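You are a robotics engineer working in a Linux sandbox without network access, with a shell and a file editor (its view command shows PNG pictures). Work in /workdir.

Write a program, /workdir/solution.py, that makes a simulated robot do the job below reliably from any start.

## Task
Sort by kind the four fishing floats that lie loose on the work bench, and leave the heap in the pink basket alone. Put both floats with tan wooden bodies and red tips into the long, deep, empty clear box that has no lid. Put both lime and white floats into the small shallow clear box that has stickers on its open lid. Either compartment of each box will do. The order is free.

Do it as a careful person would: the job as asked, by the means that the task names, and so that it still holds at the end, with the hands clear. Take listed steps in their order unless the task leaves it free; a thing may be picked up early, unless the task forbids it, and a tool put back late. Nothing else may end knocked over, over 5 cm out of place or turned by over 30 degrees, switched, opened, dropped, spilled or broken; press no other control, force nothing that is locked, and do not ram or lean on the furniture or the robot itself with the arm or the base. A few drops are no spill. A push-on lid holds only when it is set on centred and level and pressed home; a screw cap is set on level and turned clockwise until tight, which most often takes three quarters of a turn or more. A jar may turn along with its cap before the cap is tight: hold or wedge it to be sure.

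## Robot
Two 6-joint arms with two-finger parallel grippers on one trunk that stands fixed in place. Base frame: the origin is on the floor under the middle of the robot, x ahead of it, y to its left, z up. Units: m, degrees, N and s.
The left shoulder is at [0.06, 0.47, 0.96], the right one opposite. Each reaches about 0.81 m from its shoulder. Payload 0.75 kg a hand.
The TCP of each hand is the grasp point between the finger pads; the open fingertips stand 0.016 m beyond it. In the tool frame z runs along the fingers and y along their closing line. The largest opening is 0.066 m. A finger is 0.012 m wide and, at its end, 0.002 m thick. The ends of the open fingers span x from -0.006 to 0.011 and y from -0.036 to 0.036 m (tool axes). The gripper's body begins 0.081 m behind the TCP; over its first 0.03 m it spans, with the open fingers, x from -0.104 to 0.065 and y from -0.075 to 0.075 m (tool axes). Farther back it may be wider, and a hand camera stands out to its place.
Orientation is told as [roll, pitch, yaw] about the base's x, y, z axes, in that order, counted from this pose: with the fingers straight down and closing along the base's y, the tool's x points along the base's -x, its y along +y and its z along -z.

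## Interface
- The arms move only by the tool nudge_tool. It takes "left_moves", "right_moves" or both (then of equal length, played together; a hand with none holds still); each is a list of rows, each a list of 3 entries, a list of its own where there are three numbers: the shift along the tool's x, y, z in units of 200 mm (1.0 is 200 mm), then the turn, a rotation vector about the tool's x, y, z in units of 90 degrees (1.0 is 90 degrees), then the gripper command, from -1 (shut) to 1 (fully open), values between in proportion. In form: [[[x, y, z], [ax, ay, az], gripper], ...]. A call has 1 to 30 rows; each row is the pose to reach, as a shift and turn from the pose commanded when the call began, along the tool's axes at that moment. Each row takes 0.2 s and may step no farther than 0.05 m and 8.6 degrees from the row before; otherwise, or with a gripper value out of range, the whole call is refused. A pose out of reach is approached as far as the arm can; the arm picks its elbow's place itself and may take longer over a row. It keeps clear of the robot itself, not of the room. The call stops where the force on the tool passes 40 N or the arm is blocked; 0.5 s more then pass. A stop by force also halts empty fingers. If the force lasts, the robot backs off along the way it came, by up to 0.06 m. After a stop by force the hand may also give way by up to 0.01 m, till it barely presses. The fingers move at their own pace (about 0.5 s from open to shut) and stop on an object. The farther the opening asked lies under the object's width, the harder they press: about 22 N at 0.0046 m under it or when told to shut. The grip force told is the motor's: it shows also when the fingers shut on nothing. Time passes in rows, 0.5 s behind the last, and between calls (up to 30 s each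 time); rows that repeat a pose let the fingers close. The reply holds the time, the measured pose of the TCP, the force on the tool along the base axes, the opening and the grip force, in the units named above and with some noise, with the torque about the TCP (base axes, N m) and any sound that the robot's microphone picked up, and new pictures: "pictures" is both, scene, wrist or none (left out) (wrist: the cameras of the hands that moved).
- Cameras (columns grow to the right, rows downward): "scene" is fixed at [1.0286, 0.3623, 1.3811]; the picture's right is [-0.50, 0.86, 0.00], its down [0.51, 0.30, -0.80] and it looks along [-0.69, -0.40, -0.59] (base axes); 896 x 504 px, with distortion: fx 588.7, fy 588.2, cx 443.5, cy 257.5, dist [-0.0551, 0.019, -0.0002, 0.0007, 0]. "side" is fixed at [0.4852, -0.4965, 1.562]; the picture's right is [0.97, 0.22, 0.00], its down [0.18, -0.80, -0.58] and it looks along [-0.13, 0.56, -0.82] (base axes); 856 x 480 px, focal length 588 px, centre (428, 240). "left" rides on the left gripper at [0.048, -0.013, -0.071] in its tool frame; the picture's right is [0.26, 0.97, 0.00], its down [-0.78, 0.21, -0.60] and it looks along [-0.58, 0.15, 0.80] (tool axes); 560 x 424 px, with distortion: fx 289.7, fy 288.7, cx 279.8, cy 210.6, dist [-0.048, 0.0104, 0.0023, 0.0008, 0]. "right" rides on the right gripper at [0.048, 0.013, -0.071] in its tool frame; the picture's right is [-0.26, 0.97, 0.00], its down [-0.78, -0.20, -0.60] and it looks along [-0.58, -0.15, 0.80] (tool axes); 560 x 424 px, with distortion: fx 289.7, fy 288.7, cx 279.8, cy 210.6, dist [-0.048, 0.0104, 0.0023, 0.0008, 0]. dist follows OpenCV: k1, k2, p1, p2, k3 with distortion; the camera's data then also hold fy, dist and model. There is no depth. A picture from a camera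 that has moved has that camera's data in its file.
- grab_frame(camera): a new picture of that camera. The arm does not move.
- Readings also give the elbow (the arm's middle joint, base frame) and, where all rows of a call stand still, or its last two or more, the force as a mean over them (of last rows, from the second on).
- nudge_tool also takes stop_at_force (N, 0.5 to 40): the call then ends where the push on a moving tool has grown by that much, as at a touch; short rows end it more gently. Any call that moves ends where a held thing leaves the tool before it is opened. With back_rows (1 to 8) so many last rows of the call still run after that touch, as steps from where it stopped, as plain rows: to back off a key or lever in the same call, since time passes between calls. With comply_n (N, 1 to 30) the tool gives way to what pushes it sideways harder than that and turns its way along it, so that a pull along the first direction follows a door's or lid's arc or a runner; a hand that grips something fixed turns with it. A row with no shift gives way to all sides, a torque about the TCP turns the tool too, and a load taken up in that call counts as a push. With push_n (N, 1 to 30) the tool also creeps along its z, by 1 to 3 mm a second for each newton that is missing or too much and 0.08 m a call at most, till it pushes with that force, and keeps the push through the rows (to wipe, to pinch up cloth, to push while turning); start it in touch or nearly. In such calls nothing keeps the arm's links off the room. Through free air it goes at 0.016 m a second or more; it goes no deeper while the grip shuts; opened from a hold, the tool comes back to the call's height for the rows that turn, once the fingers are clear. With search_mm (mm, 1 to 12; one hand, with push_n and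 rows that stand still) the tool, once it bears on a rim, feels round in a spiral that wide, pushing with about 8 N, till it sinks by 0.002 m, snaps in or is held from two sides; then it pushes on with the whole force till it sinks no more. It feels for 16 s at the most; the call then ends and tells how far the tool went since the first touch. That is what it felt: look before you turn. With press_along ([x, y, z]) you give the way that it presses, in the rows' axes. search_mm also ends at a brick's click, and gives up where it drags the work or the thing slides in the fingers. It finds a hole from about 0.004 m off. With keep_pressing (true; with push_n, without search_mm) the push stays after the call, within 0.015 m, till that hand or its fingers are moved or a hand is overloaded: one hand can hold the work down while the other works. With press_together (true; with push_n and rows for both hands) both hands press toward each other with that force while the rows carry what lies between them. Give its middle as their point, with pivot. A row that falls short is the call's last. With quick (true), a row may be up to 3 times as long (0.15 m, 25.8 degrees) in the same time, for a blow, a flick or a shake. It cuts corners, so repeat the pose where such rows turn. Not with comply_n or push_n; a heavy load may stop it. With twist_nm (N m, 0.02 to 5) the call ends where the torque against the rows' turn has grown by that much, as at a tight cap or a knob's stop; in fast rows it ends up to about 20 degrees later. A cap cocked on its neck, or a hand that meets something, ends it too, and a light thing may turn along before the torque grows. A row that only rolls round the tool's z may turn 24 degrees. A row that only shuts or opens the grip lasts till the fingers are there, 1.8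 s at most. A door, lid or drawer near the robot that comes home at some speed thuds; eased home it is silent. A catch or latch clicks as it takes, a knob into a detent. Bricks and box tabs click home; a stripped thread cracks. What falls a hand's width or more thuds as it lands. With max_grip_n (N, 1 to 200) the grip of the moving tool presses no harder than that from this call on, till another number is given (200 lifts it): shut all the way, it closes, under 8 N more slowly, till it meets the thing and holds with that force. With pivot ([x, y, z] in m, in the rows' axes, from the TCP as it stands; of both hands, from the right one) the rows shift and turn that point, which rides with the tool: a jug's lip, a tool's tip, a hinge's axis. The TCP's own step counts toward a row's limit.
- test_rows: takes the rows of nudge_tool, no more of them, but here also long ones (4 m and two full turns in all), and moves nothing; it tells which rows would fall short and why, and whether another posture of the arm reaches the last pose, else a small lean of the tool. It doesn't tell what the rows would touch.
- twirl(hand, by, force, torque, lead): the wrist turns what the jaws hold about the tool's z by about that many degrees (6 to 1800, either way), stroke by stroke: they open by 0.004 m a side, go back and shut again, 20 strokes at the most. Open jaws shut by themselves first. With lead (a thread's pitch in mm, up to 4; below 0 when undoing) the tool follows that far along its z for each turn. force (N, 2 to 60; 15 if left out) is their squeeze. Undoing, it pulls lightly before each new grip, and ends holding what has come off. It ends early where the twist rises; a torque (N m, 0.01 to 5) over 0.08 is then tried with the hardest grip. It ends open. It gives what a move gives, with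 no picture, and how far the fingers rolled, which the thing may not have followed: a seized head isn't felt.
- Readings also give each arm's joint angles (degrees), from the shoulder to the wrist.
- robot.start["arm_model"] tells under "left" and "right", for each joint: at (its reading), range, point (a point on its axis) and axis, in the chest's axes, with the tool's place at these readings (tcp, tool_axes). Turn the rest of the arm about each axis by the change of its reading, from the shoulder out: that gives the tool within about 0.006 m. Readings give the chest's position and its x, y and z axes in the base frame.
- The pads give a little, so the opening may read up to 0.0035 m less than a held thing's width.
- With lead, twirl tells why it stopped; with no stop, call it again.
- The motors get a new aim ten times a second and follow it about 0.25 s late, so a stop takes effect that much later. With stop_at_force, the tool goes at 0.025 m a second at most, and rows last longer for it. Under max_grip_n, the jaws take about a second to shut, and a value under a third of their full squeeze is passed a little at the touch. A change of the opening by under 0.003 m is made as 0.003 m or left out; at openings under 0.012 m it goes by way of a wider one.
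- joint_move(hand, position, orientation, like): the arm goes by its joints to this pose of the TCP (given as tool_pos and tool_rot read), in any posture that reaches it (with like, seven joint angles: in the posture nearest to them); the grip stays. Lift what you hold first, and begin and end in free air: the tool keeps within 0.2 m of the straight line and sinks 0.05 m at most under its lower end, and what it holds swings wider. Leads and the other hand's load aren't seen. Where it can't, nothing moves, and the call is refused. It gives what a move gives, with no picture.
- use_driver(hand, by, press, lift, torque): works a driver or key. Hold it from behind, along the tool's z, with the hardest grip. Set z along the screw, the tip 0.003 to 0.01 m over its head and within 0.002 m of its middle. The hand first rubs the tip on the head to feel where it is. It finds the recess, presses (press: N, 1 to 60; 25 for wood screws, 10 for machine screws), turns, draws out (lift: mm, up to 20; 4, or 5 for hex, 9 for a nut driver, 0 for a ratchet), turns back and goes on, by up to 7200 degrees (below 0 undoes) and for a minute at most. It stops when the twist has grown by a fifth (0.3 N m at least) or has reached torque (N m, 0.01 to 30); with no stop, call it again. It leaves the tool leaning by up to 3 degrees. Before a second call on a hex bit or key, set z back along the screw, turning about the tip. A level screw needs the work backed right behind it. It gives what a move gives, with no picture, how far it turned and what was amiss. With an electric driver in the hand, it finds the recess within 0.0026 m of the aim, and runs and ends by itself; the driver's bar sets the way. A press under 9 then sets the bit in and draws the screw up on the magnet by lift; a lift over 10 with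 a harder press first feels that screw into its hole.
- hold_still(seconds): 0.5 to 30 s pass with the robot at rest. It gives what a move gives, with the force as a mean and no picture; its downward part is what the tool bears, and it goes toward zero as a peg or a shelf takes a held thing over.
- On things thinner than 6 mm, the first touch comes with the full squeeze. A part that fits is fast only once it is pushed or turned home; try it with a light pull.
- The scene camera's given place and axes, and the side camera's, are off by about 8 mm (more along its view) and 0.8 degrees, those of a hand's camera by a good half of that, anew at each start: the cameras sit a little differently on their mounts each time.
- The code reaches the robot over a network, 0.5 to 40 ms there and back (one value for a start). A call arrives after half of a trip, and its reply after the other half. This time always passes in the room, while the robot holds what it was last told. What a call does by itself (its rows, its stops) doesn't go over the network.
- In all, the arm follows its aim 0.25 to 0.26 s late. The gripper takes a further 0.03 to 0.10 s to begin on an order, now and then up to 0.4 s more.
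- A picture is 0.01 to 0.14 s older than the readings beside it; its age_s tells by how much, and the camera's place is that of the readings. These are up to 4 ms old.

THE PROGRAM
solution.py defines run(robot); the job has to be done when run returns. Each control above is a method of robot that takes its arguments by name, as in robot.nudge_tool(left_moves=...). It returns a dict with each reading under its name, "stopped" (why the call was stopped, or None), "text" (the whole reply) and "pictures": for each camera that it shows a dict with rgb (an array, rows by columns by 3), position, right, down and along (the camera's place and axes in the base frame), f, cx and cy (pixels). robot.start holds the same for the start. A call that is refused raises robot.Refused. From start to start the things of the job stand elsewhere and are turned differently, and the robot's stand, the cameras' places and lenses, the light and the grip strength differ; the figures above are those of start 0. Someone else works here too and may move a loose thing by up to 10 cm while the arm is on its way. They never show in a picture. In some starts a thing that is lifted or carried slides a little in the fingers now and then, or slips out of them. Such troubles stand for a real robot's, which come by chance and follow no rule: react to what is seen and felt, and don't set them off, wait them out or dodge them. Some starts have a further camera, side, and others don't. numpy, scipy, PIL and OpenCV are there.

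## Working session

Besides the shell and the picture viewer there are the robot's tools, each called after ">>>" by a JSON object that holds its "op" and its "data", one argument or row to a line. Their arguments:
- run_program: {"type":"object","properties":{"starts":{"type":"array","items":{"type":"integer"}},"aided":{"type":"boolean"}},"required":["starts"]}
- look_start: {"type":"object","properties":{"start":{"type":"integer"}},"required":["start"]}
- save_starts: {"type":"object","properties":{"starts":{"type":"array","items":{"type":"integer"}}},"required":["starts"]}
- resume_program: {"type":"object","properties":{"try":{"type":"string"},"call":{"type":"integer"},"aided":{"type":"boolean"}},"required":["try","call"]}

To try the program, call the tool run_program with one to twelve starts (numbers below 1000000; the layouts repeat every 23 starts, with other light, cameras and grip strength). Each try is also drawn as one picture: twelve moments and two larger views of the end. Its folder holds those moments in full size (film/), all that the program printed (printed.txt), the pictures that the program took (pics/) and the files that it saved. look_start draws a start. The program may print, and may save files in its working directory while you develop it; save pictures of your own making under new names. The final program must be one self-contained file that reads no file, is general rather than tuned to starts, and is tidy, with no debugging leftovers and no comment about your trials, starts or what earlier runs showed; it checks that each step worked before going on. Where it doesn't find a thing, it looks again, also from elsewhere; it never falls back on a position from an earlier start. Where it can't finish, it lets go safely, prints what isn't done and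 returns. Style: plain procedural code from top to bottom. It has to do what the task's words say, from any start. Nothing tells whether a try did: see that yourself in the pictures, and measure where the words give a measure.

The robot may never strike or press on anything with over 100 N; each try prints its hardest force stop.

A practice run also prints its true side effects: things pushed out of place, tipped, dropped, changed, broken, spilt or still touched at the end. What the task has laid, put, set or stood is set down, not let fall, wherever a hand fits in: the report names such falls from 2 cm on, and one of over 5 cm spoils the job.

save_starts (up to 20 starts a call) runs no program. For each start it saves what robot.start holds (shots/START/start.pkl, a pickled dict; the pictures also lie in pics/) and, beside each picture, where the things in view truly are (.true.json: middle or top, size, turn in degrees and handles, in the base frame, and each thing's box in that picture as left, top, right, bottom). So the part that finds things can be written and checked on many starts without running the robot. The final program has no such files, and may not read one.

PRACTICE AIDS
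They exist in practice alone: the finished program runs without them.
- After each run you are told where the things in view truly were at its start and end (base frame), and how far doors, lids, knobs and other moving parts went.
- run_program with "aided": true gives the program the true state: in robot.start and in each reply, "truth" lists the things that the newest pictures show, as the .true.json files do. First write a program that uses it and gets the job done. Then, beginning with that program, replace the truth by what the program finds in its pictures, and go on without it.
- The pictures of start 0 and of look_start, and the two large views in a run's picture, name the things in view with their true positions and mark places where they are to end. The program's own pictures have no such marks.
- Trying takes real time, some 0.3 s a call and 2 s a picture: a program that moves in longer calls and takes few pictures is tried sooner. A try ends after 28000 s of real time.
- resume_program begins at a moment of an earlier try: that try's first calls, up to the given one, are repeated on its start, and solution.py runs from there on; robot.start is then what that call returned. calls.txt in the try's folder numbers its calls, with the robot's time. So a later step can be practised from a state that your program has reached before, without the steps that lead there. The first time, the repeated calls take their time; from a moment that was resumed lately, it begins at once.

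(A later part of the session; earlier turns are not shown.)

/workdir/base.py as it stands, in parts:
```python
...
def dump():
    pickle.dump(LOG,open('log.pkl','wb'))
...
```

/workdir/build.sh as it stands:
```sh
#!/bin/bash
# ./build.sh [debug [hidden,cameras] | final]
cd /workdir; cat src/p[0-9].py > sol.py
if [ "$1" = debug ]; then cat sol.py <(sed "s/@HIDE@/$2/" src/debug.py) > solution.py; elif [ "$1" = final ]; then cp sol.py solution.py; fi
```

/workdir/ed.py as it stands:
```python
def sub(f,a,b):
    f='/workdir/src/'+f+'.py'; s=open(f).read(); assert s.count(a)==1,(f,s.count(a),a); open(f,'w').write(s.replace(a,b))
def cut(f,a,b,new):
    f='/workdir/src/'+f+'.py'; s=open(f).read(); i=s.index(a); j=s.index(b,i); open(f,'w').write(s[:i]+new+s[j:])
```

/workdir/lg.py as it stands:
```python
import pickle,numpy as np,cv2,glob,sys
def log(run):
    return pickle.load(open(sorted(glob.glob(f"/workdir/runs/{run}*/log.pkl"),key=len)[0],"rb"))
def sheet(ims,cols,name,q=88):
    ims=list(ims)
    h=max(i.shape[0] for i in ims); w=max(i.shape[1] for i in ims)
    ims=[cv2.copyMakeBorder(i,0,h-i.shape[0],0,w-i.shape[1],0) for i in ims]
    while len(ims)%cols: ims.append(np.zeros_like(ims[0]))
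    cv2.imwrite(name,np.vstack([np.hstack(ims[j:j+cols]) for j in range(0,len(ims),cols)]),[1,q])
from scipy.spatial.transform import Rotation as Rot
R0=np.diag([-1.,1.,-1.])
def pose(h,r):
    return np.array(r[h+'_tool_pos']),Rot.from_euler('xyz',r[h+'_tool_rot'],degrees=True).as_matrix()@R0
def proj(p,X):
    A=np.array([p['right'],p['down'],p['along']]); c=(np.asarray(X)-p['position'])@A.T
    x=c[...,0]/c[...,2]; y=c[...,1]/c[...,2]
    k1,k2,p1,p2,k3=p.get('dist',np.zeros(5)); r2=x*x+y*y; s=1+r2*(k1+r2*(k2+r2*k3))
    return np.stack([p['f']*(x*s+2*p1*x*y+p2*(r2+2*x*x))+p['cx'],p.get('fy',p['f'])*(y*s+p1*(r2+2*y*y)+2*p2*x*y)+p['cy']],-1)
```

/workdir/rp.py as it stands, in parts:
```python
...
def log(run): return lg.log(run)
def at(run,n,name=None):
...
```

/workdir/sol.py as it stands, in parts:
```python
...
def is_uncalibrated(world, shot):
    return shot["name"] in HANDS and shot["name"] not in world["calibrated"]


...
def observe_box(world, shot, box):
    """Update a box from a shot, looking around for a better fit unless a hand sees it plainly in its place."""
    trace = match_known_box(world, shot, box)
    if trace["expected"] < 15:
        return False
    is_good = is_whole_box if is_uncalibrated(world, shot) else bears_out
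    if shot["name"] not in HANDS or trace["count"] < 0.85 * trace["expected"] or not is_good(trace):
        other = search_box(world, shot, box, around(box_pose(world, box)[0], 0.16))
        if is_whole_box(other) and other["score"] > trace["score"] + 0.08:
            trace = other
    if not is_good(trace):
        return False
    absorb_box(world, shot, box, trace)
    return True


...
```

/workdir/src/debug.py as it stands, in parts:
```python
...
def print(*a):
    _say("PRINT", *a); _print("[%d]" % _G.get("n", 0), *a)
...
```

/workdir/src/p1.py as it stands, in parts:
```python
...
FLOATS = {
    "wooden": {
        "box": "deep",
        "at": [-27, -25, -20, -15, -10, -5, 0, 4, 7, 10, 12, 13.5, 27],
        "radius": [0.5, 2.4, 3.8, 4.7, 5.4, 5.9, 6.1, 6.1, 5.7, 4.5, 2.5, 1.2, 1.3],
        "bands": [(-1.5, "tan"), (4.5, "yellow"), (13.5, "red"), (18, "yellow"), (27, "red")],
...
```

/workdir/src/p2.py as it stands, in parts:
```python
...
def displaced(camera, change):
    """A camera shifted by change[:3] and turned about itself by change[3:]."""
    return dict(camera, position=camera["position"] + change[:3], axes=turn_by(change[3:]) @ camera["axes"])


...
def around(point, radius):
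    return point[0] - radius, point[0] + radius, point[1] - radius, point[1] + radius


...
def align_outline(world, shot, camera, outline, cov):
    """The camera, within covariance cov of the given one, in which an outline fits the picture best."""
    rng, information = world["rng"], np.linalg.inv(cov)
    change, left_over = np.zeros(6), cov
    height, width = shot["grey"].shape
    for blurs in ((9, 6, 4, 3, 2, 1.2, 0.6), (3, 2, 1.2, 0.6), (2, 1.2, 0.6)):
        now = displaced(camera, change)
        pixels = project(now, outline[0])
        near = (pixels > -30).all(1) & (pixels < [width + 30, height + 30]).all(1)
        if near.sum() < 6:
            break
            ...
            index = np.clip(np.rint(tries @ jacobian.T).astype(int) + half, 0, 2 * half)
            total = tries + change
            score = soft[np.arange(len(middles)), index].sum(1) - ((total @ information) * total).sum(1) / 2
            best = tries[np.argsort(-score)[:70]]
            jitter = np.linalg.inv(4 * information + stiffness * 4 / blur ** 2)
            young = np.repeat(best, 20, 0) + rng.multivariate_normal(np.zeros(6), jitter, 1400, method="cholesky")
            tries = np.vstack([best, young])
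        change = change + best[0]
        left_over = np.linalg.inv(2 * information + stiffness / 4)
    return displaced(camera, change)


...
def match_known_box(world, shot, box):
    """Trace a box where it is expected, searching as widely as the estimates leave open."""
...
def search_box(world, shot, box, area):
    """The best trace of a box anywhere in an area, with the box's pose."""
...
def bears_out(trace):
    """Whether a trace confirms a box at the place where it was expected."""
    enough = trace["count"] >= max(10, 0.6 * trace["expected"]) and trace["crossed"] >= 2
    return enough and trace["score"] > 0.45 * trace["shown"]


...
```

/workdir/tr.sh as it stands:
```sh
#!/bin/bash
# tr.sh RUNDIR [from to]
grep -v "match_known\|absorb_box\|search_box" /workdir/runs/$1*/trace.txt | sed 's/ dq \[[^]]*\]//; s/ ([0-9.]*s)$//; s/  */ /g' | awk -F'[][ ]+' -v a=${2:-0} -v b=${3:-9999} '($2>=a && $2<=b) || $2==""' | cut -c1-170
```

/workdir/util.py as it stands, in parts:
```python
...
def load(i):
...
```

```bash
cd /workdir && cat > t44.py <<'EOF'
# per fixed picture with the hand over the box: score at the true place, of the search, and at stale places
import sys,glob,os,pickle,numpy as np
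from rp import *
rng=np.random.default_rng(0); rows=[]
for run in sys.argv[2:]:
    L=log(run)
    for n,(name,kw,r,s) in enumerate(L[:-3]):
        if name!='grab_frame' or kw['camera'] in S.HANDS or not any(s['held'].values()): continue
        hand=[h for h in S.HANDS if s['held'][h]][0]; box=S.FLOATS[s['held'][hand]['kind']]['box']
        w,shot,im=at(run,n); slot=w['slot'][box]; ref=w['x'][slot]
        t=S.match_known_box(w,shot,box); o=S.search_box(w,shot,box,S.around(ref,.16)); st=[]
        for k in range(16):
            x=w['x'].copy(); a=x[slot[2]]
            d=rng.uniform(.015,.035) if k<8 else rng.uniform(.035,.1); ang=a+(rng.integers(4)*np.pi/2+rng.normal()*.08 if k%2 else rng.uniform(0,7))
            x[slot]+=[d*np.cos(ang),d*np.sin(ang),0]
            u=S.match_known_box(dict(w,x=x),shot,box); st.append((u['score'],S.bears_out(u),u['count']))
        e=np.hypot(*(o['pose']-ref)[:2])*1000 if 'pose' in o else -1
        print(run[9:],n,shot['name'],box,'true %.2f %d/%d'%(t['score'],t['count'],t['expected']),'search %.2f %d err %.0f'%(o['score'],o['count'],e),'stale near %.2f far %.2f'%(max(q[0] for q in st[:8]),max(q[0] for q in st[8:])),'accepted',[(round(q[0],2),q[2]) for q in st if q[1]],flush=True)
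EOF
export OMP_NUM_THREADS=1
timeout 500 python t44.py x 018_start46 018_start47 018_start48 018_start49 > o1.txt 2>&1 &
timeout 500 python t44.py x 018_start50 018_start52 018_start53 > o2.txt 2>&1; wait; cut -c1-170 o1.txt o2.txt; python ev.py 009 010 011 012 2>&1 | grep -o "\(deep\|labe\) [0-9][0-9]mm"
```

```text
46 40 scene shallow true 0.87 56/65 search 0.88 56 err 0 stale near 0.88 far 0.36 accepted [(0.87, 56), (0.88, 56)]
46 41 side shallow true 0.86 54/65 search 0.86 54 err 1 stale near 0.86 far 0.86 accepted [(0.86, 54), (0.86, 54), (0.86, 54), (0.85, 54), (0.86, 54), (0.86, 54), (0.85, 
46 75 scene shallow true 0.61 36/65 search 0.61 36 err 1 stale near 0.64 far 0.24 accepted []
46 76 side shallow true 0.82 46/65 search 0.84 48 err 1 stale near 0.84 far 0.81 accepted [(0.82, 46), (0.83, 45), (0.82, 47), (0.83, 48), (0.84, 49), (0.83, 46), (0.82, 
46 110 scene deep true 0.74 52/60 search 0.73 51 err 1 stale near 0.66 far 0.34 accepted [(0.53, 37), (0.66, 46), (0.52, 36), (0.53, 37), (0.34, 28)]
46 111 side deep true 0.75 51/62 search 0.75 51 err 1 stale near 0.75 far 0.52 accepted [(0.74, 50), (0.74, 49), (0.74, 51), (0.74, 50), (0.74, 49), (0.74, 49), (0.75, 51
46 148 scene deep true 0.68 48/60 search 0.69 49 err 0 stale near 0.68 far 0.46 accepted [(0.5, 34), (0.68, 48), (0.68, 48), (0.68, 48)]
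46 149 side deep true 0.81 53/62 search 0.82 54 err 1 stale near 0.82 far 0.52 accepted [(0.82, 54), (0.82, 53), (0.81, 53), (0.82, 54), (0.82, 54), (0.82, 54), (0.82, 53
47 40 scene deep true 0.92 58/62 search 0.92 58 err 1 stale near 0.92 far 0.45 accepted [(0.83, 50), (0.92, 58), (0.88, 55), (0.81, 50), (0.88, 55), (0.92, 58)]
47 41 side deep true 0.80 54/62 search 0.80 54 err 1 stale near 0.80 far 0.54 accepted [(0.79, 54), (0.8, 54), (0.79, 53), (0.8, 54), (0.79, 53), (0.56, 47), (0.8, 54), (
47 77 scene shallow true 0.79 55/65 search 0.80 55 err 5 stale near 0.80 far 0.48 accepted [(0.75, 49), (0.76, 49), (0.76, 48), (0.8, 55), (0.77, 50), (0.76, 49), (0.75, 
47 78 side shallow true 0.75 46/58 search 0.76 47 err 1 stale near 0.76 far 0.45 accepted [(0.76, 47), (0.74, 46)]
47 111 scene shallow true 0.82 56/65 search 0.83 56 err 4 stale near 0.85 far 0.43 accepted [(0.79, 49), (0.79, 49), (0.84, 58), (0.79, 50), (0.84, 56), (0.85, 59), (0.79
47 112 side shallow true 0.65 40/57 search 0.65 40 err 0 stale near 0.65 far 0.25 accepted [(0.65, 40), (0.65, 40), (0.64, 39), (0.65, 40), (0.65, 40), (0.65, 40)]
47 145 scene deep true 0.87 56/62 search 0.87 56 err 1 stale near 0.87 far 0.52 accepted [(0.85, 54), (0.87, 56), (0.6, 42), (0.86, 56)]
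47 146 side deep true 0.78 53/62 search 0.79 53 err 0 stale near 0.79 far 0.54 accepted [(0.79, 53), (0.79, 53), (0.51, 42), (0.78, 53), (0.78, 53), (0.48, 40), (0.5, 46)
48 40 scene shallow true 0.91 56/65 search 0.91 56 err 1 stale near 0.91 far 0.43 accepted [(0.91, 56), (0.91, 56), (0.9, 56), (0.43, 34)]
48 41 side shallow true 0.94 58/65 search 0.94 58 err 1 stale near 0.95 far 0.62 accepted [(0.93, 57), (0.94, 57), (0.95, 58), (0.94, 58), (0.95, 58), (0.94, 58), (0.94, 
48 75 scene deep true 0.93 60/62 search 0.93 60 err 1 stale near 0.93 far 0.57 accepted [(0.6, 43), (0.6, 42), (0.56, 46), (0.93, 60), (0.81, 51), (0.84, 52), (0.87, 55),
48 76 side deep true 0.80 56/62 search 0.81 56 err 0 stale near 0.81 far 0.62 accepted [(0.65, 48), (0.63, 48), (0.78, 55), (0.81, 56), (0.79, 56), (0.64, 48), (0.63, 50)
48 114 scene deep true 0.87 55/62 search 0.91 59 err 1 stale near 0.91 far 0.50 accepted [(0.86, 54), (0.88, 55), (0.86, 54), (0.83, 51), (0.91, 59), (0.56, 44), (0.61, 4
48 115 side deep true 0.73 51/62 search 0.74 51 err 1 stale near 0.73 far 0.55 accepted [(0.56, 43), (0.57, 44), (0.48, 46), (0.73, 51), (0.52, 41), (0.57, 47), (0.48, 47
48 154 scene shallow true 0.86 54/65 search 0.86 54 err 1 stale near 0.86 far 0.44 accepted [(0.86, 54), (0.54, 40), (0.86, 54), (0.44, 33)]
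48 155 side shallow true 0.87 54/65 search 0.87 54 err 2 stale near 0.89 far 0.44 accepted [(0.88, 54), (0.88, 54), (0.88, 54), (0.89, 54), (0.88, 55), (0.62, 43)]
49 41 scene shallow true 0.85 60/65 search 0.86 60 err 1 stale near 0.86 far 0.40 accepted [(0.73, 48), (0.86, 60), (0.8, 54), (0.73, 48)]
49 42 side shallow true 0.69 47/53 search 0.69 47 err 1 stale near 0.69 far 0.43 accepted [(0.56, 40), (0.68, 47), (0.52, 38), (0.69, 47), (0.69, 47), (0.56, 40), (0.38, 
49 78 scene deep true 0.90 56/62 search 0.90 56 err 0 stale near 0.80 far 0.41 accepted [(0.6, 38), (0.8, 48), (0.8, 48), (0.61, 39)]
49 79 side deep true 0.91 58/62 search 0.91 59 err 1 stale near 0.92 far 0.54 accepted [(0.6, 48), (0.82, 49), (0.92, 59), (0.61, 49), (0.91, 58), (0.51, 42), (0.48, 40),
49 119 scene shallow true 0.82 51/65 search 0.82 51 err 5 stale near 0.81 far 0.33 accepted [(0.81, 50), (0.8, 49), (0.78, 47), (0.73, 43), (0.81, 49)]
49 120 side shallow true 0.71 46/53 search 0.71 47 err 0 stale near 0.71 far 0.43 accepted [(0.71, 46), (0.54, 38), (0.56, 39), (0.55, 40), (0.52, 37), (0.29, 19), (0.41,
49 155 scene deep true 0.92 57/62 search 0.92 57 err 1 stale near 0.81 far 0.60 accepted [(0.8, 49), (0.59, 38), (0.8, 49), (0.81, 49), (0.57, 39), (0.59, 39), (0.6, 40)]
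49 156 side deep true 0.94 59/62 search 0.94 59 err 1 stale near 0.94 far 0.50 accepted [(0.92, 58), (0.94, 59), (0.58, 46), (0.85, 50), (0.59, 46), (0.5, 39), (0.5, 39)]
50 41 scene deep true 0.87 57/62 search 0.88 58 err 2 stale near 0.87 far 0.47 accepted [(0.87, 58), (0.51, 42), (0.5, 41), (0.86, 57), (0.47, 38), (0.46, 42)]
50 42 side deep true 0.85 51/62 search 0.86 52 err 1 stale near 0.77 far 0.52 accepted [(0.6, 41), (0.77, 43), (0.6, 40)]
50 79 scene shallow true 0.64 44/65 search 0.64 44 err 1 stale near 0.47 far 0.31 accepted []
50 80 side shallow true 0.87 59/65 search 0.88 60 err 0 stale near 0.87 far 0.43 accepted [(0.86, 60), (0.76, 50), (0.86, 59), (0.85, 58), (0.86, 58), (0.76, 51), (0.87, 
50 114 scene deep true 0.88 58/62 search 0.88 58 err 1 stale near 0.87 far 0.53 accepted [(0.5, 41), (0.87, 58), (0.5, 40), (0.86, 56), (0.54, 40), (0.51, 40), (0.47, 45)
50 115 side deep true 0.87 55/62 search 0.88 55 err 0 stale near 0.87 far 0.54 accepted [(0.87, 53), (0.78, 46), (0.78, 46)]
50 152 scene shallow true 0.78 47/65 search 0.79 48 err 2 stale near 0.79 far 0.38 accepted [(0.74, 45), (0.79, 48)]
50 153 side shallow true 0.83 53/65 search 0.84 52 err 4 stale near 0.86 far 0.42 accepted [(0.85, 52), (0.83, 51), (0.83, 51), (0.83, 52), (0.86, 54), (0.82, 52)]
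52 41 scene shallow true 0.53 36/65 search 0.54 36 err 22 stale near 0.55 far 0.35 accepted []
52 42 side shallow true 0.88 58/65 search 0.88 59 err 1 stale near 0.90 far 0.46 accepted [(0.76, 49), (0.9, 59), (0.88, 59), (0.87, 58), (0.87, 58), (0.88, 58), (0.89, 5
52 77 scene deep true 0.89 60/62 search 0.82 53 err 17 stale near 0.89 far 0.89 accepted [(0.88, 59), (0.88, 59), (0.86, 58), (0.89, 60), (0.89, 61), (0.83, 54), (0.88, 5
52 78 side deep true 0.83 57/62 search 0.84 57 err 1 stale near 0.75 far 0.45 accepted [(0.56, 40), (0.54, 38), (0.75, 49), (0.55, 39)]
52 114 scene deep true 0.63 38/62 search 0.64 38 err 1 stale near 0.62 far 0.41 accepted [(0.62, 38), (0.62, 38)]
52 115 side deep true 0.84 55/62 search 0.84 55 err 1 stale near 0.83 far 0.47 accepted [(0.83, 54), (0.8, 52), (0.65, 39), (0.74, 47), (0.73, 45), (0.42, 38)]
52 152 scene shallow true 0.37 26/65 search 0.37 18 err 2 stale near 0.37 far 0.24 accepted []
52 153 side shallow true 0.89 60/65 search 0.89 60 err 1 stale near 0.89 far 0.45 accepted [(0.89, 60), (0.82, 53), (0.89, 60), (0.78, 51), (0.89, 60)]
53 41 scene deep true 0.84 57/62 search 0.84 57 err 1 stale near 0.76 far 0.63 accepted [(0.76, 49), (0.63, 45)]
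53 42 side deep true 0.86 54/62 search 0.88 55 err 0 stale near 0.89 far 0.54 accepted [(0.86, 54), (0.89, 54), (0.86, 54), (0.87, 55)]
53 81 scene deep true 0.86 58/62 search 0.87 58 err 0 stale near 0.87 far 0.62 accepted [(0.57, 41), (0.78, 50), (0.78, 50), (0.87, 58), (0.8, 53), (0.5, 42), (0.62, 45)]
53 82 side deep true 0.87 54/62 search 0.87 55 err 1 stale near 0.88 far 0.50 accepted [(0.88, 55), (0.87, 54), (0.86, 54)]
53 122 scene shallow true 0.92 63/65 search 0.92 63 err 4 stale near 0.92 far 0.48 accepted [(0.83, 55), (0.92, 63), (0.83, 56), (0.92, 63), (0.91, 62), (0.86, 56), (0.92
53 123 side shallow true 0.95 60/65 search 0.98 61 err 2 stale near 0.98 far 0.45 accepted [(0.96, 60), (0.9, 53), (0.96, 60), (0.93, 58), (0.98, 61), (0.97, 59), (0.97, 
53 192 scene shallow true 0.80 55/65 search 0.80 55 err 1 stale near 0.76 far 0.41 accepted [(0.7, 47), (0.71, 47), (0.72, 48), (0.76, 52)]
53 193 side shallow true 0.81 53/65 search 0.81 52 err 1 stale near 0.83 far 0.44 accepted [(0.8, 53), (0.81, 53), (0.79, 52), (0.82, 54), (0.74, 45), (0.74, 44), (0.83, 
deep 54mm
deep 59mm
```

```bash
cd /workdir && python - <<'EOF'
from ed import *
sub('p2', '''    """The camera, within covariance cov of the given one, in which an outline fits the picture best."""
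''', '''    """The camera near the given one in which an outline fits best, and how many deviations of cov it is off."""
''')
sub('p2', '''        left_over = np.linalg.inv(2 * information + stiffness / 4)
    return displaced(camera, change)
''', '''        left_over = np.linalg.inv(2 * information + stiffness / 4)
    return dict(displaced(camera, change), strain=np.sqrt(change @ information @ change))
''')
EOF
./build.sh; cat > t45.py <<'EOF'
import sys,glob,os,pickle,numpy as np
from rp import *
rng=np.random.default_rng(0); rows=[]
for run in [d.split('/')[-1] for a in sys.argv[2:] for d in sorted(glob.glob('runs/'+a+'*')) if os.path.exists(d+'/log.pkl')]:
    L=log(run)
    for n,(name,kw,r,s) in enumerate(L[:220]):
        if name!='grab_frame' or len(s['calibrated'])<2: continue
        w,shot,im=at(run,n)
        for box in S.BOXES:
            slot=w['slot'][box]; w['cov'][slot,slot]+=(0.006*S.BOX_SPREAD)**2
            T=[t for t in r.get('truth') or [] if t['name']==('deep' if box=='deep' else 'labelled')+' sorting box']
            if not T or np.linalg.norm(np.array(T[0]['centre'][:2])-w['x'][slot][:2])>.02: continue
            held=any(s['held'].values())
            for k in range(3 if held else 1):
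                x=w['x'].copy()
                if k:
                    d=rng.uniform(.012,.04) if k==1 else rng.uniform(.04,.1); ang=x[slot[2]]+rng.integers(4)*np.pi/2+rng.normal()*.3; x[slot]+=[d*np.cos(ang),d*np.sin(ang),0]
                t=S.match_known_box(dict(w,x=x),shot,box)
                if t['expected']>=15: rows.append((run,n,shot['name'] in S.HANDS,held,box,k,S.bears_out(t),t['camera']['strain'],t['score'],d if k else 0))
pickle.dump(rows,open(sys.argv[1],'wb'))
EOF
export OMP_NUM_THREADS=1
timeout 570 python t45.py a45.pkl 018 017 009 > o1.txt 2>&1 &
timeout 570 python t45.py b45.pkl 011 012 014 > o2.txt 2>&1; wait; cat o1.txt o2.txt
python - <<'EOF'
import pickle,numpy as np
R=pickle.load(open('/workdir/a45.pkl','rb'))+pickle.load(open('/workdir/b45.pkl','rb'))
for hand in (False,True):
    for held in (False,True):
        t=np.array([r[7] for r in R if r[2]==hand and r[3]==held and r[5]==0 and r[6]])
        print('hand',hand,'held',held,'true n',len(t),'pct 50/90/99',np.percentile(t,[50,90,99]).round(1),'top',np.sort(t)[-6:].round(1))
    f=[r for r in R if r[2]==hand and r[5]]
    print('   stale',len(f),'accepted',sum(r[6] for r in f),sorted((round(float(r[7]),1),round(r[9]*1000)) for r in f if r[6])[:40])
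EOF
```

```text
hand False held False true n 637 pct 50/90/99 [0.6 1.2 1.7] top [1.7 1.8 1.8 2.  2.1 2.1]
hand False held True true n 110 pct 50/90/99 [0.6 1.2 1.7] top [1.4 1.4 1.5 1.5 1.7 3.7]
   stale 242 accepted 100 [(0.5, 34), (0.8, 26), (1.0, 38), (1.3, 34), (1.3, 37), (1.3, 41), (1.3, 50), (1.4, 13), (1.4, 30), (1.4, 54), (1.5, 24), (1.6, 28), (1.9, 65), (2.0, 45), (2.1, 12), (2.1, 15), (2.2, 23), (2.2, 95), (2.3, 14), (2.4, 15), (2.4, 16), (2.4, 17), (2.4, 18), (2.4, 27), (2.4, 30), (2.4, 32), (2.4, 34), (2.4, 37), (2.5, 13), (2.5, 24), (2.5, 96), (2.6, 12), (2.6, 13), (2.6, 14), (2.6, 14), (2.6, 14), (2.6, 35), (2.6, 45), (2.7, 16), (2.7, 17)]
hand True held False true n 600 pct 50/90/99 [0.8 1.5 2.2] top [2.3 2.4 2.5 2.9 3.  3. ]
hand True held True true n 201 pct 50/90/99 [1.  1.5 2.3] top [1.9 1.9 2.1 2.3 2.6 3.3]
   stale 375 accepted 51 [(0.4, 14), (0.4, 74), (0.8, 19), (0.9, 23), (0.9, 95), (1.1, 93), (1.2, 27), (1.3, 26), (1.3, 38), (1.4, 18), (1.5, 12), (1.6, 22), (1.8, 85), (2.2, 44), (2.2, 55), (2.3, 21), (2.3, 45), (2.6, 26), (2.7, 22), (2.8, 21), (2.8, 36), (2.8, 95), (2.9, 12), (2.9, 23), (3.0, 15), (3.0, 16), (3.0, 17), (3.0, 18), (3.1, 14), (3.2, 14), (3.2, 20), (3.3, 68), (3.4, 35), (3.4, 97), (3.6, 59), (3.7, 20), (3.7, 66), (3.8, 12), (3.8, 40), (3.8, 78)]
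```

```bash
cd /workdir && python - <<'EOF'
from ed import *
sub('p2', '''    is_good = is_whole_box if is_uncalibrated(world, shot) else bears_out
''', '''    if trace["camera"]["strain"] > 2.5 and not is_uncalibrated(world, shot):
        trace.update(count=0, score=0.0)                        # too far off to be the box in its old place
    is_good = is_whole_box if is_uncalibrated(world, shot) else bears_out
''')
EOF
./build.sh debug; python lint.py sol.py; export OMP_NUM_THREADS=1
timeout 570 python t43.py c43.pkl 018_start46 018_start47 018_start48  > o1.txt 2>&1 &
timeout 570 python t43.py d43.pkl 018_start49 018_start52 018_start50 > o2.txt 2>&1; wait; cut -c1-150 o1.txt o2.txt
```

```text
unused top {'run'}
018_start46 75 shallow 1 (0, 1, 2) [False, True, True] shift [ -1. -23.] err 21.7 0.1
018_start46 75 shallow 1 (0, 2) [False, True] shift [ -1. -23.] err 22.0 0.1
018_start46 75 shallow 2 (0, 2) [False, False] shift [-32.  55.] err 63.8 0.0
018_start46 75 shallow 3 (0, 1, 2) [False, True, False] shift [-22.  -2.] err 22.2 0.1
018_start46 75 shallow 3 (0, 2) [False, False] shift [-22.  -2.] err 22.6 0.0
018_start46 75 shallow 4 (0, 2) [False, False] shift [-28. -66.] err 71.6 0.5
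moved False cams 3 n 12 unseen 0 wrong 0 median err 0.1
moved False cams 2 n 12 unseen 0 wrong 0 median err 0.3
moved True cams 3 n 48 unseen 0 wrong 2 median err 0.6
moved True cams 2 n 48 unseen 3 wrong 1 median err 0.7
018_start52 41 shallow 1 (0, 2) [False, False] shift [90. -9.] err 90.4 0.1
018_start52 41 shallow 2 (0, 2) [False, False] shift [ 43. -36.] err 56.0 0.1
018_start52 41 shallow 3 (0, 2) [False, False] shift [24. -1.] err 24.4 0.1
018_start52 41 shallow 4 (0, 2) [False, False] shift [-16. -22.] err 26.8 1.8
018_start52 77 deep 3 (0, 2) [True, False] shift [55. -3.] err 43.9 0.3
018_start52 152 shallow 1 (0, 2) [False, False] shift [89. -5.] err 89.0 0.1
018_start52 152 shallow 2 (0, 2) [False, False] shift [98. -5.] err 97.8 0.1
018_start52 152 shallow 3 (0, 2) [False, False] shift [ -7. -58.] err 58.6 0.1
018_start52 152 shallow 4 (0, 2) [False, False] shift [-27.  90.] err 93.7 6.1
moved False cams 3 n 12 unseen 0 wrong 0 median err 0.0
moved False cams 2 n 12 unseen 0 wrong 0 median err 0.2
moved True cams 3 n 48 unseen 0 wrong 0 median err 0.8
moved True cams 2 n 48 unseen 8 wrong 1 median err 0.9
```

```bash
cd /workdir && ./build.sh debug side
```

```text
(no output)
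```

>>> {"op": "run_program", "data": {
  "starts": [51,54,56,57,63,67],
  "aided": true
}}

```text
start 51: the program ran to its end; ended at 369 s after 184 calls; force stops 0; side effects: none; picture: runs/019_start51/film.png
truly, at the start (base frame, m): wooden float middle [0.534, 0.111, 0.766], turned -140.0 degrees; deep sorting box middle [0.622, 0.085, 0.791], turned -135.0 degrees; wooden float middle [0.411, 0.103, 0.766], turned 91.0 degrees; large lime float middle [0.423, -0.038, 0.767], turned -152.0 degrees; labelled sorting box middle [0.549, -0.164, 0.775], turned -145.0 degrees; large lime float middle [0.338, -0.05, 0.767], turned 59.0 degrees; labelled sorting box lid middle [0.601, -0.24, 0.785], turned to 179.5 degrees (shut 0.0, open 182.0); white jar lid middle [0.654, -0.046, 0.767], turned -135.0 degrees
truly, at the end (base frame, m): wooden float middle [0.601, 0.039, 0.769], turned -50.0 degrees; deep sorting box middle [0.622, 0.085, 0.791], turned -135.0 degrees; wooden float middle [0.588, 0.027, 0.769], turned -33.0 degrees; large lime float middle [0.566, -0.128, 0.77], turned -116.0 degrees; labelled sorting box middle [0.549, -0.164, 0.775], turned -145.0 degrees; large lime float middle [0.523, -0.172, 0.77], turned -58.0 degrees; dish cloth middle [0.474, -0.575, 0.801], its own corners [[0.465, -0.41, 0.801], [0.312, -0.578, 0.802], [0.481, -0.733, 0.801], [0.633, -0.565, 0.801]], 100% lying open; labelled sorting box lid middle [0.601, -0.24, 0.785], turned to 179.5 degrees (shut 0.0, open 182.0)
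truly, parts that move: labelled sorting box lid turns from 0 (shut) to 182 (open) degrees: 179.5 at the start, 179.5 to 179.5 on the way, 179.5 at the end; scale tare button slides from 0 (shut) to 2 (open) mm: -0 at the start, -0 to -0 on the way, -0 at the end; swivel box lid turns from 0 (shut) to 182 (open) degrees: -0 at the start, -0 to -0 on the way, -0 at the end; top right small parts cabinet drawer slides from 0 (shut) to 117 (open) mm: 0 at the start, 0 to 0 on the way, 0 at the end
[53] a lime float is set down in the shallow box
[86] a lime float is set down in the shallow box
[124] a wooden float is set down in the deep box
[176] a wooden float is set down in the deep box
[184] sorted: 2 of 2 wooden floats in the deep box, 2 of 2 lime floats in the shallow box

start 54: the program ran to its end; ended at 347 s after 166 calls; force stops 0; side effects: none; picture: runs/019_start54/film.png
truly, at the start (base frame, m): wooden float middle [0.656, 0.255, 0.766], turned -52.0 degrees; deep sorting box middle [0.658, 0.12, 0.791], turned -135.0 degrees; wooden float middle [0.527, 0.239, 0.766], turned -121.0 degrees; large lime float middle [0.436, 0.087, 0.767], turned -71.0 degrees; labelled sorting box middle [0.469, -0.132, 0.775], turned 138.0 degrees; large lime float middle [0.364, -0.065, 0.767], turned -107.0 degrees; labelled sorting box lid middle [0.408, -0.201, 0.785], turned to 179.5 degrees (shut 0.0, open 182.0); white jar lid middle [0.689, -0.011, 0.767], turned -135.0 degrees
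truly, at the end (base frame, m): wooden float middle [0.642, 0.081, 0.769], turned -48.0 degrees; deep sorting box middle [0.658, 0.12, 0.791], turned -135.0 degrees; wooden float middle [0.627, 0.066, 0.769], turned 152.0 degrees; large lime float middle [0.5, -0.147, 0.77], turned 148.0 degrees; labelled sorting box middle [0.472, -0.132, 0.775], turned 138.0 degrees; large lime float middle [0.458, -0.11, 0.77], turned -135.0 degrees; labelled sorting box lid middle [0.411, -0.201, 0.785], turned to 179.6 degrees (shut 0.0, open 182.0); dish cloth middle [0.509, -0.54, 0.801], its own corners [[0.5, -0.374, 0.801], [0.348, -0.542, 0.802], [0.516, -0.698, 0.801], [0.669, -0.53, 0.801]], 100% lying open
truly, parts that move: labelled sorting box lid turns from 0 (shut) to 182 (open) degrees: 179.5 at the start, 179.5 to 179.6 on the way, 179.6 at the end; scale tare button slides from 0 (shut) to 2 (open) mm: -0 at the start, -0 to -0 on the way, -0 at the end; swivel box lid turns from 0 (shut) to 182 (open) degrees: -0 at the start, -0 to -0 on the way, -0 at the end
[51] a lime float is set down in the shallow box
[88] a wooden float is set down in the deep box
[125] a wooden float is set down in the deep box
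[158] a lime float is set down in the shallow box
[166] sorted: 2 of 2 wooden floats in the deep box, 2 of 2 lime floats in the shallow box

start 56: the program ran to its end; ended at 412 s after 203 calls; force stops 0; side effects: none; picture: runs/019_start56/film.png
truly, at the start (base frame, m): wooden float middle [0.596, 0.226, 0.766], turned -116.0 degrees; deep sorting box middle [0.658, 0.12, 0.791], turned -135.0 degrees; wooden float middle [0.514, 0.168, 0.766], turned -87.0 degrees; large lime float middle [0.516, 0.061, 0.767], turned -11.0 degrees; labelled sorting box middle [0.545, -0.112, 0.775], turned 14.0 degrees; large lime float middle [0.334, -0.014, 0.767], turned -32.0 degrees; labelled sorting box lid middle [0.523, -0.022, 0.785], turned to 179.5 degrees (shut 0.0, open 182.0)
truly, at the end (base frame, m): wooden float middle [0.644, 0.086, 0.769], turned 132.0 degrees; deep sorting box middle [0.658, 0.12, 0.791], turned -135.0 degrees; wooden float middle [0.631, 0.068, 0.769], turned 137.0 degrees; large lime float middle [0.578, -0.093, 0.77], turned -127.0 degrees; labelled sorting box middle [0.545, -0.111, 0.775], turned 14.0 degrees; large lime float middle [0.52, -0.119, 0.77], turned -129.0 degrees; dish cloth middle [0.509, -0.54, 0.801], its own corners [[0.5, -0.374, 0.801], [0.348, -0.542, 0.802], [0.516, -0.698, 0.801], [0.669, -0.53, 0.801]], 100% lying open
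truly, parts that move: labelled sorting box lid turns from 0 (shut) to 182 (open) degrees: 179.5 at the start, 179.5 to 179.5 on the way, 179.5 at the end; scale tare button slides from 0 (shut) to 2 (open) mm: -0 at the start, -0 to -0 on the way, -0 at the end; swivel box lid turns from 0 (shut) to 182 (open) degrees: -0 at the start, -0 to -0 on the way, -0 at the end; top right small parts cabinet drawer slides from 0 (shut) to 117 (open) mm: 0 at the start, 0 to 0 on the way, 0 at the end; middle right small parts cabinet drawer slides from 0 (shut) to 117 (open) mm: 0 at the start, 0 to 0 on the way, 0 at the end
[54] a lime float is set down in the shallow box
[92] a wooden float is set down in the deep box
[129] a wooden float is set down in the deep box
[162] a lime float is set down for the other hand
[195] a lime float is set down in the shallow box
[203] sorted: 2 of 2 wooden floats in the deep box, 2 of 2 lime floats in the shallow box

start 57: the program ran to its end; ended at 361 s after 178 calls; force stops 0; side effects: none; picture: runs/019_start57/film.png
truly, at the start (base frame, m): wooden float middle [0.635, 0.233, 0.766], turned 94.0 degrees; deep sorting box middle [0.622, 0.085, 0.791], turned -135.0 degrees; wooden float middle [0.5, 0.162, 0.766], turned -102.0 degrees; large lime float middle [0.441, 0.085, 0.767], turned -147.0 degrees; labelled sorting box middle [0.51, -0.178, 0.775], turned 89.0 degrees; large lime float middle [0.353, -0.011, 0.767], turned -11.0 degrees; labelled sorting box lid middle [0.418, -0.176, 0.785], turned to 179.5 degrees (shut 0.0, open 182.0)
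truly, at the end (base frame, m): wooden float middle [0.609, 0.05, 0.769], turned 135.0 degrees; deep sorting box middle [0.622, 0.085, 0.791], turned -135.0 degrees; wooden float middle [0.593, 0.038, 0.769], turned -42.0 degrees; large lime float middle [0.496, -0.15, 0.77], turned -131.0 degrees; labelled sorting box middle [0.51, -0.178, 0.775], turned 89.0 degrees; large lime float middle [0.502, -0.211, 0.77], turned -1.0 degrees; dish cloth middle [0.474, -0.575, 0.801], its own corners [[0.465, -0.41, 0.801], [0.312, -0.577, 0.802], [0.481, -0.733, 0.801], [0.634, -0.565, 0.801]], 100% lying open; labelled sorting box lid middle [0.418, -0.176, 0.785], turned to 179.5 degrees (shut 0.0, open 182.0)
truly, parts that move: labelled sorting box lid turns from 0 (shut) to 182 (open) degrees: 179.5 at the start, 179.5 to 179.5 on the way, 179.5 at the end; scale tare button slides from 0 (shut) to 2 (open) mm: -0 at the start, -0 to -0 on the way, -0 at the end; swivel box lid turns from 0 (shut) to 182 (open) degrees: -0 at the start, -0 to -0 on the way, -0 at the end
[58] a wooden float is set down in the deep box
[90] a lime float is set down in the shallow box
[123] a lime float is set down in the shallow box
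[170] a wooden float is set down in the deep box
[178] sorted: 2 of 2 wooden floats in the deep box, 2 of 2 lime floats in the shallow box

start 63: the program ran to its end; ended at 348 s after 169 calls; force stops 0; side effects: none; picture: runs/019_start63/film.png
truly, at the start (base frame, m): wooden float middle [0.669, 0.265, 0.766], turned 104.0 degrees; deep sorting box middle [0.622, 0.085, 0.791], turned -135.0 degrees; wooden float middle [0.594, 0.18, 0.766], turned -152.0 degrees; large lime float middle [0.38, 0.052, 0.767], turned -146.0 degrees; labelled sorting box middle [0.489, -0.143, 0.775], turned -51.0 degrees; large lime float middle [0.4, -0.066, 0.767], turned 116.0 degrees; labelled sorting box lid middle [0.561, -0.086, 0.785], turned to 179.5 degrees (shut 0.0, open 182.0)
truly, at the end (base frame, m): wooden float middle [0.585, 0.031, 0.769], turned 132.0 degrees; deep sorting box middle [0.622, 0.085, 0.791], turned -135.0 degrees; wooden float middle [0.598, 0.045, 0.769], turned 134.0 degrees; large lime float middle [0.495, -0.17, 0.77], turned 170.0 degrees; labelled sorting box middle [0.489, -0.143, 0.775], turned -51.0 degrees; large lime float middle [0.483, -0.111, 0.77], turned 91.0 degrees; dish cloth middle [0.474, -0.575, 0.801], its own corners [[0.465, -0.41, 0.801], [0.312, -0.578, 0.802], [0.481, -0.733, 0.801], [0.633, -0.565, 0.801]], 100% lying open; test glass middle [0.707, -0.311, 0.822], turned -135.0 degrees; labelled sorting box lid middle [0.561, -0.086, 0.785], turned to 179.5 degrees (shut 0.0, open 182.0)
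truly, parts that move: labelled sorting box lid turns from 0 (shut) to 182 (open) degrees: 179.5 at the start, 179.5 to 179.5 on the way, 179.5 at the end; scale tare button slides from 0 (shut) to 2 (open) mm: -0 at the start, -0 to -0 on the way, -0 at the end; swivel box lid turns from 0 (shut) to 182 (open) degrees: -0 at the start, -0 to -0 on the way, -0 at the end
[52] a lime float is set down in the shallow box
[89] a wooden float is set down in the deep box
[125] a lime float is set down in the shallow box
[161] a wooden float is set down in the deep box
[169] sorted: 2 of 2 wooden floats in the deep box, 2 of 2 lime floats in the shallow box

start 67: the program ran to its end; ended at 363 s after 173 calls; force stops 0; side effects: none; picture: runs/019_start67/film.png
truly, at the start (base frame, m): wooden float middle [0.657, 0.243, 0.766], turned -38.0 degrees; deep sorting box middle [0.707, 0.147, 0.791], turned -136.0 degrees; wooden float middle [0.52, 0.136, 0.766], turned -13.0 degrees; large lime float middle [0.503, 0.031, 0.767], turned 152.0 degrees; labelled sorting box middle [0.513, -0.126, 0.775], turned -57.0 degrees; large lime float middle [0.385, -0.085, 0.767], turned -122.0 degrees; labelled sorting box lid middle [0.59, -0.076, 0.785], turned to 179.5 degrees (shut 0.0, open 182.0)
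truly, at the end (base frame, m): wooden float middle [0.669, 0.099, 0.769], turned -48.0 degrees; deep sorting box middle [0.707, 0.147, 0.791], turned -136.0 degrees; wooden float middle [0.689, 0.112, 0.769], turned -43.0 degrees; large lime float middle [0.507, -0.098, 0.77], turned -94.0 degrees; labelled sorting box middle [0.513, -0.126, 0.775], turned -57.0 degrees; large lime float middle [0.523, -0.154, 0.77], turned -90.0 degrees; dish cloth middle [0.545, -0.575, 0.801], its own corners [[0.536, -0.41, 0.801], [0.383, -0.577, 0.802], [0.552, -0.733, 0.801], [0.704, -0.565, 0.801]], 100% lying open
truly, parts that move: labelled sorting box lid turns from 0 (shut) to 182 (open) degrees: 179.5 at the start, 179.5 to 179.6 on the way, 179.6 at the end; scale tare button slides from 0 (shut) to 2 (open) mm: -0 at the start, -0 to -0 on the way, -0 at the end; swivel box lid turns from 0 (shut) to 182 (open) degrees: -0 at the start, -0 to -0 on the way, -0 at the end
[55] a lime float is set down in the shallow box
[92] a wooden float is set down in the deep box
[129] a wooden float is set down in the deep box
[163] a lime float is set down in the shallow box
[173] sorted: 2 of 2 wooden floats in the deep box, 2 of 2 lime floats in the shallow box
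```

```bash
cd /workdir; python ev.py 019 018; for s in 51 54 56 57 63 67; do echo == $s; grep "NEW" runs/019_start$s/trace.txt | awk -F'[][ ]+' '$2>8' | cut -c1-90; done; ./tr.sh 019_start51 124 176 | grep -v "TRUTH\|drive left n1 " | cut -c1-160
```

```text
018_start46 falls 52:3 87:4 125:13 162:14 | 
018_start47 falls 55:16 122:6 160:13 | 89 labe 4mm
018_start48 falls 52:4 90:15 130:11 166:8 | 
018_start49 falls 53:4 94:13 170:12 | 
018_start50 falls 56:14 91:3 128:13 163:6 | 
== 51
== 54
== 56
== 57
== 63
== 67
[124 226.1] see_floats left wooden [610.3 36.1 769.4] 310 L0.87 S0.7
[124 226.1] PRINT a wooden float is set down in the deep box
[125 230.9] drive left n17 at [ 331. 420. 1000.] err [1.1 0.1 0.3] F [13.8, -3.3, 1.8] w 0.0659
[126 230.9] see_floats scene lime [ 577.9 -130.2 769.4] 243 L0.87 S0.5 | wooden [610.4 35.4 769.4] 311 L0.81 S0.6 | lime [ 529.2 -173.3 769.4] 302 L0.85 S0.7
[127 237.7] drive left n17 at [531. 151. 943.] err [-0.1 -0. -0.5] F [-22.9, 16.2, -6.0] w 0.0659
[128 237.7] see_floats left wooden [609.8 36.4 769.4] 310 L0.87 S0.8
[129 242.3] drive left n16 at [506. 74. 940.] err [ 0.3 -0. 0.2] F [-17.9, 16.7, -2.8] w 0.0659
[130 242.3] see_floats left wooden [609.7 36.9 769.4] 310 L0.89 S0.9
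[132 250.6] drive left n31 at [594. 203. 940.] err [ 0.7 0.1 -0.1] F [-24.9, 11.8, -5.4] w 0.0659
[133 250.6] see_floats left wooden [609.6 36. 769.4] 310 L0.85 S0.7
[134 256.1] drive left n18 at [ 331. 421. 1000.] err [ 1.2 0.6 -0.4] F [13.6, -4.3, 0.9] w 0.0659
[135 259.4] drive right n13 at [ 480. -214. 959.] err [-0.3 -0.7 -0.7] F [-18.7, -11.1, -5.3] w 0.0659
[136 259.4] see_floats right lime [ 529.2 -170.6 769.4] 303 L0.95 S1.0 | lime [ 576.7 -126.3 769.4] 245 L0.95 S0.9
[137 263.8] drive right n13 at [ 311. -401. 999.] err [ 0.6 -0.6 -1.3] F [13.2, 4.3, 1.4] w 0.0659
[138 267.4] drive left n14 at [485. 217. 960.] err [-0.5 0.5 -0.5] F [-18.4, 11.7, -4.6] w 0.0659
[139 267.4] see_floats left wooden [421.7 101. 766.4] 91 L0.93 S1.0 | wooden [610.6 35.5 769.4] 310 L0.80 S0.6
[139 267.4] plan_transfer left g 0.3 [-1. 1. 1. 34.] r 7.7 deep [ -4. -7. 35. -65. -16. 1.] fall 11
[141 288.5] drive left n31 at [424. 62. 908.] err [ 0. -0.7 0.6] F [-19.0, 21.3, -4.8] w 0.0659
[142 288.5] see_floats left wooden [419.3 99.3 766.4] 91 L0.92 S0.9
[142 288.5] plan_grasp left g 0.3 [-1. 1. 1. 34.]
[143 292.0] drive left n12 at [420. 103. 815.] err [ 0.9 -0.5 0.7] F [3.0, -3.4, 6.5] w 0.0333
[144 292.0] see_floats left wooden [419. 98.5 766.4] 91 L0.91 S1.0
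[144 292.0] plan_grasp left g 0.3 [-1. 1. 1. 34.]
[145 294.2] drive left n5 at [419. 102. 792.] err [-0.2 -1. 1.1] F [3.0, -2.6, 5.4] w 0.0333
[151 299.9] lower short 7.4
[152 301.8] set_fingers left 0.000 -> 0.0115 11.9N z 775.9
[153 303.3] drive left n4 at [420. 103. 805.] err [ 0.4 0.5 -1.4] F [-1.4, 1.3, -8.8] w 0.0115
[154 303.3] see_held_float (array([ 4., 0., 10.]), array([-1. , 0. , -0.02])) -> (array([ 2.2, 0. , 10.7]), array([-0.98, -0.03, -0.17]), np.float64(0.85))
[154 303.3] plan_release r 9.7 deep [ -1. -8. 34. -66. -18. 1.] fall 14
[154 303.3] carry_height 0.870
[156 313.9] drive left n40 at [595. 28. 870.] err [0.3 0.5 0.2] F [-25.4, 18.7, 2.1] w 0.0115
[158 313.9] see_held_float (array([ 2.2, 0. , 10.7]), array([-0.98, -0.03, -0.17])) -> (array([ 1. , 0. , 11.6]), array([-0.98, 0.03, -0.19]), np.float64(0.8))
[158 313.9] plan_release r 10.3 deep [ -2. -7. 33. -65. -18. 1.] fall 14
[158 313.9] carry_height 0.870
[159 318.3] drive left n4 at [593. 28. 861.] err [-0.9 -0.3 -0.6] F [-1.8, 1.6, 5.2] w 0.0115
[171 329.3] lower short -2.7
[172 331.0] set_fingers left 0.021 -> 0.0215 0.0N z 790.6
[173 333.8] drive left n9 at [592. 29. 868.] err [-0.4 -0.1 -2.1] F [-1.3, 2.1, -9.5] w 0.0215
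[174 335.1] set_fingers left 0.066 -> 0.0659 0.1N z 868.2
[175 339.0] drive left n9 at [532. 151. 942.] err [ 0.4 0.6 -1.1] F [23.6, -16.6, 0.8] w 0.0659
[176 339.0] see_floats left wooden [609.9 36.6 769.4] 310 L0.86 S0.8 | wooden [596.8 25.1 769.4] 326 L0.86 S0.8
[176 339.0] PRINT a wooden float is set down in the deep boxTraceback (most recent call last):
  File "/workdir/ev.py", line 5, in <module>
    L=pickle.load(open(d+'/log.pkl','rb')); known={}; out=[]; falls=[]; lastheld=None; prevw={}
                  ~~~~^^^^^^^^^^^^^^^^^^^
FileNotFoundError: [Errno 2] No such file or directory: '/workdir/runs/018_start51/log.pkl'
```

```bash
cd /workdir && python ev.py 019; ./build.sh final && python lint.py solution.py && python -c "import solution" && cp solution.py final_run020.py && cp -r src src_run020; grep -n -i "truth\|debug\|open(\|pickle\|start [0-9]\|trial" solution.py
```

```text
019_start51 falls 49:7 82:5 120:12 172:13 | 
019_start54 falls 47:5 84:9 121:8 154:5 | 
019_start56 falls 50:4 88:12 125:10 191:4 | 
019_start57 falls 54:13 86:6 119:8 166:11 | 
019_start63 falls 48:8 85:3 121:7 157:7 | 
019_start67 falls 88:17 125:18 159:7 | 
unused top {'run'}
```

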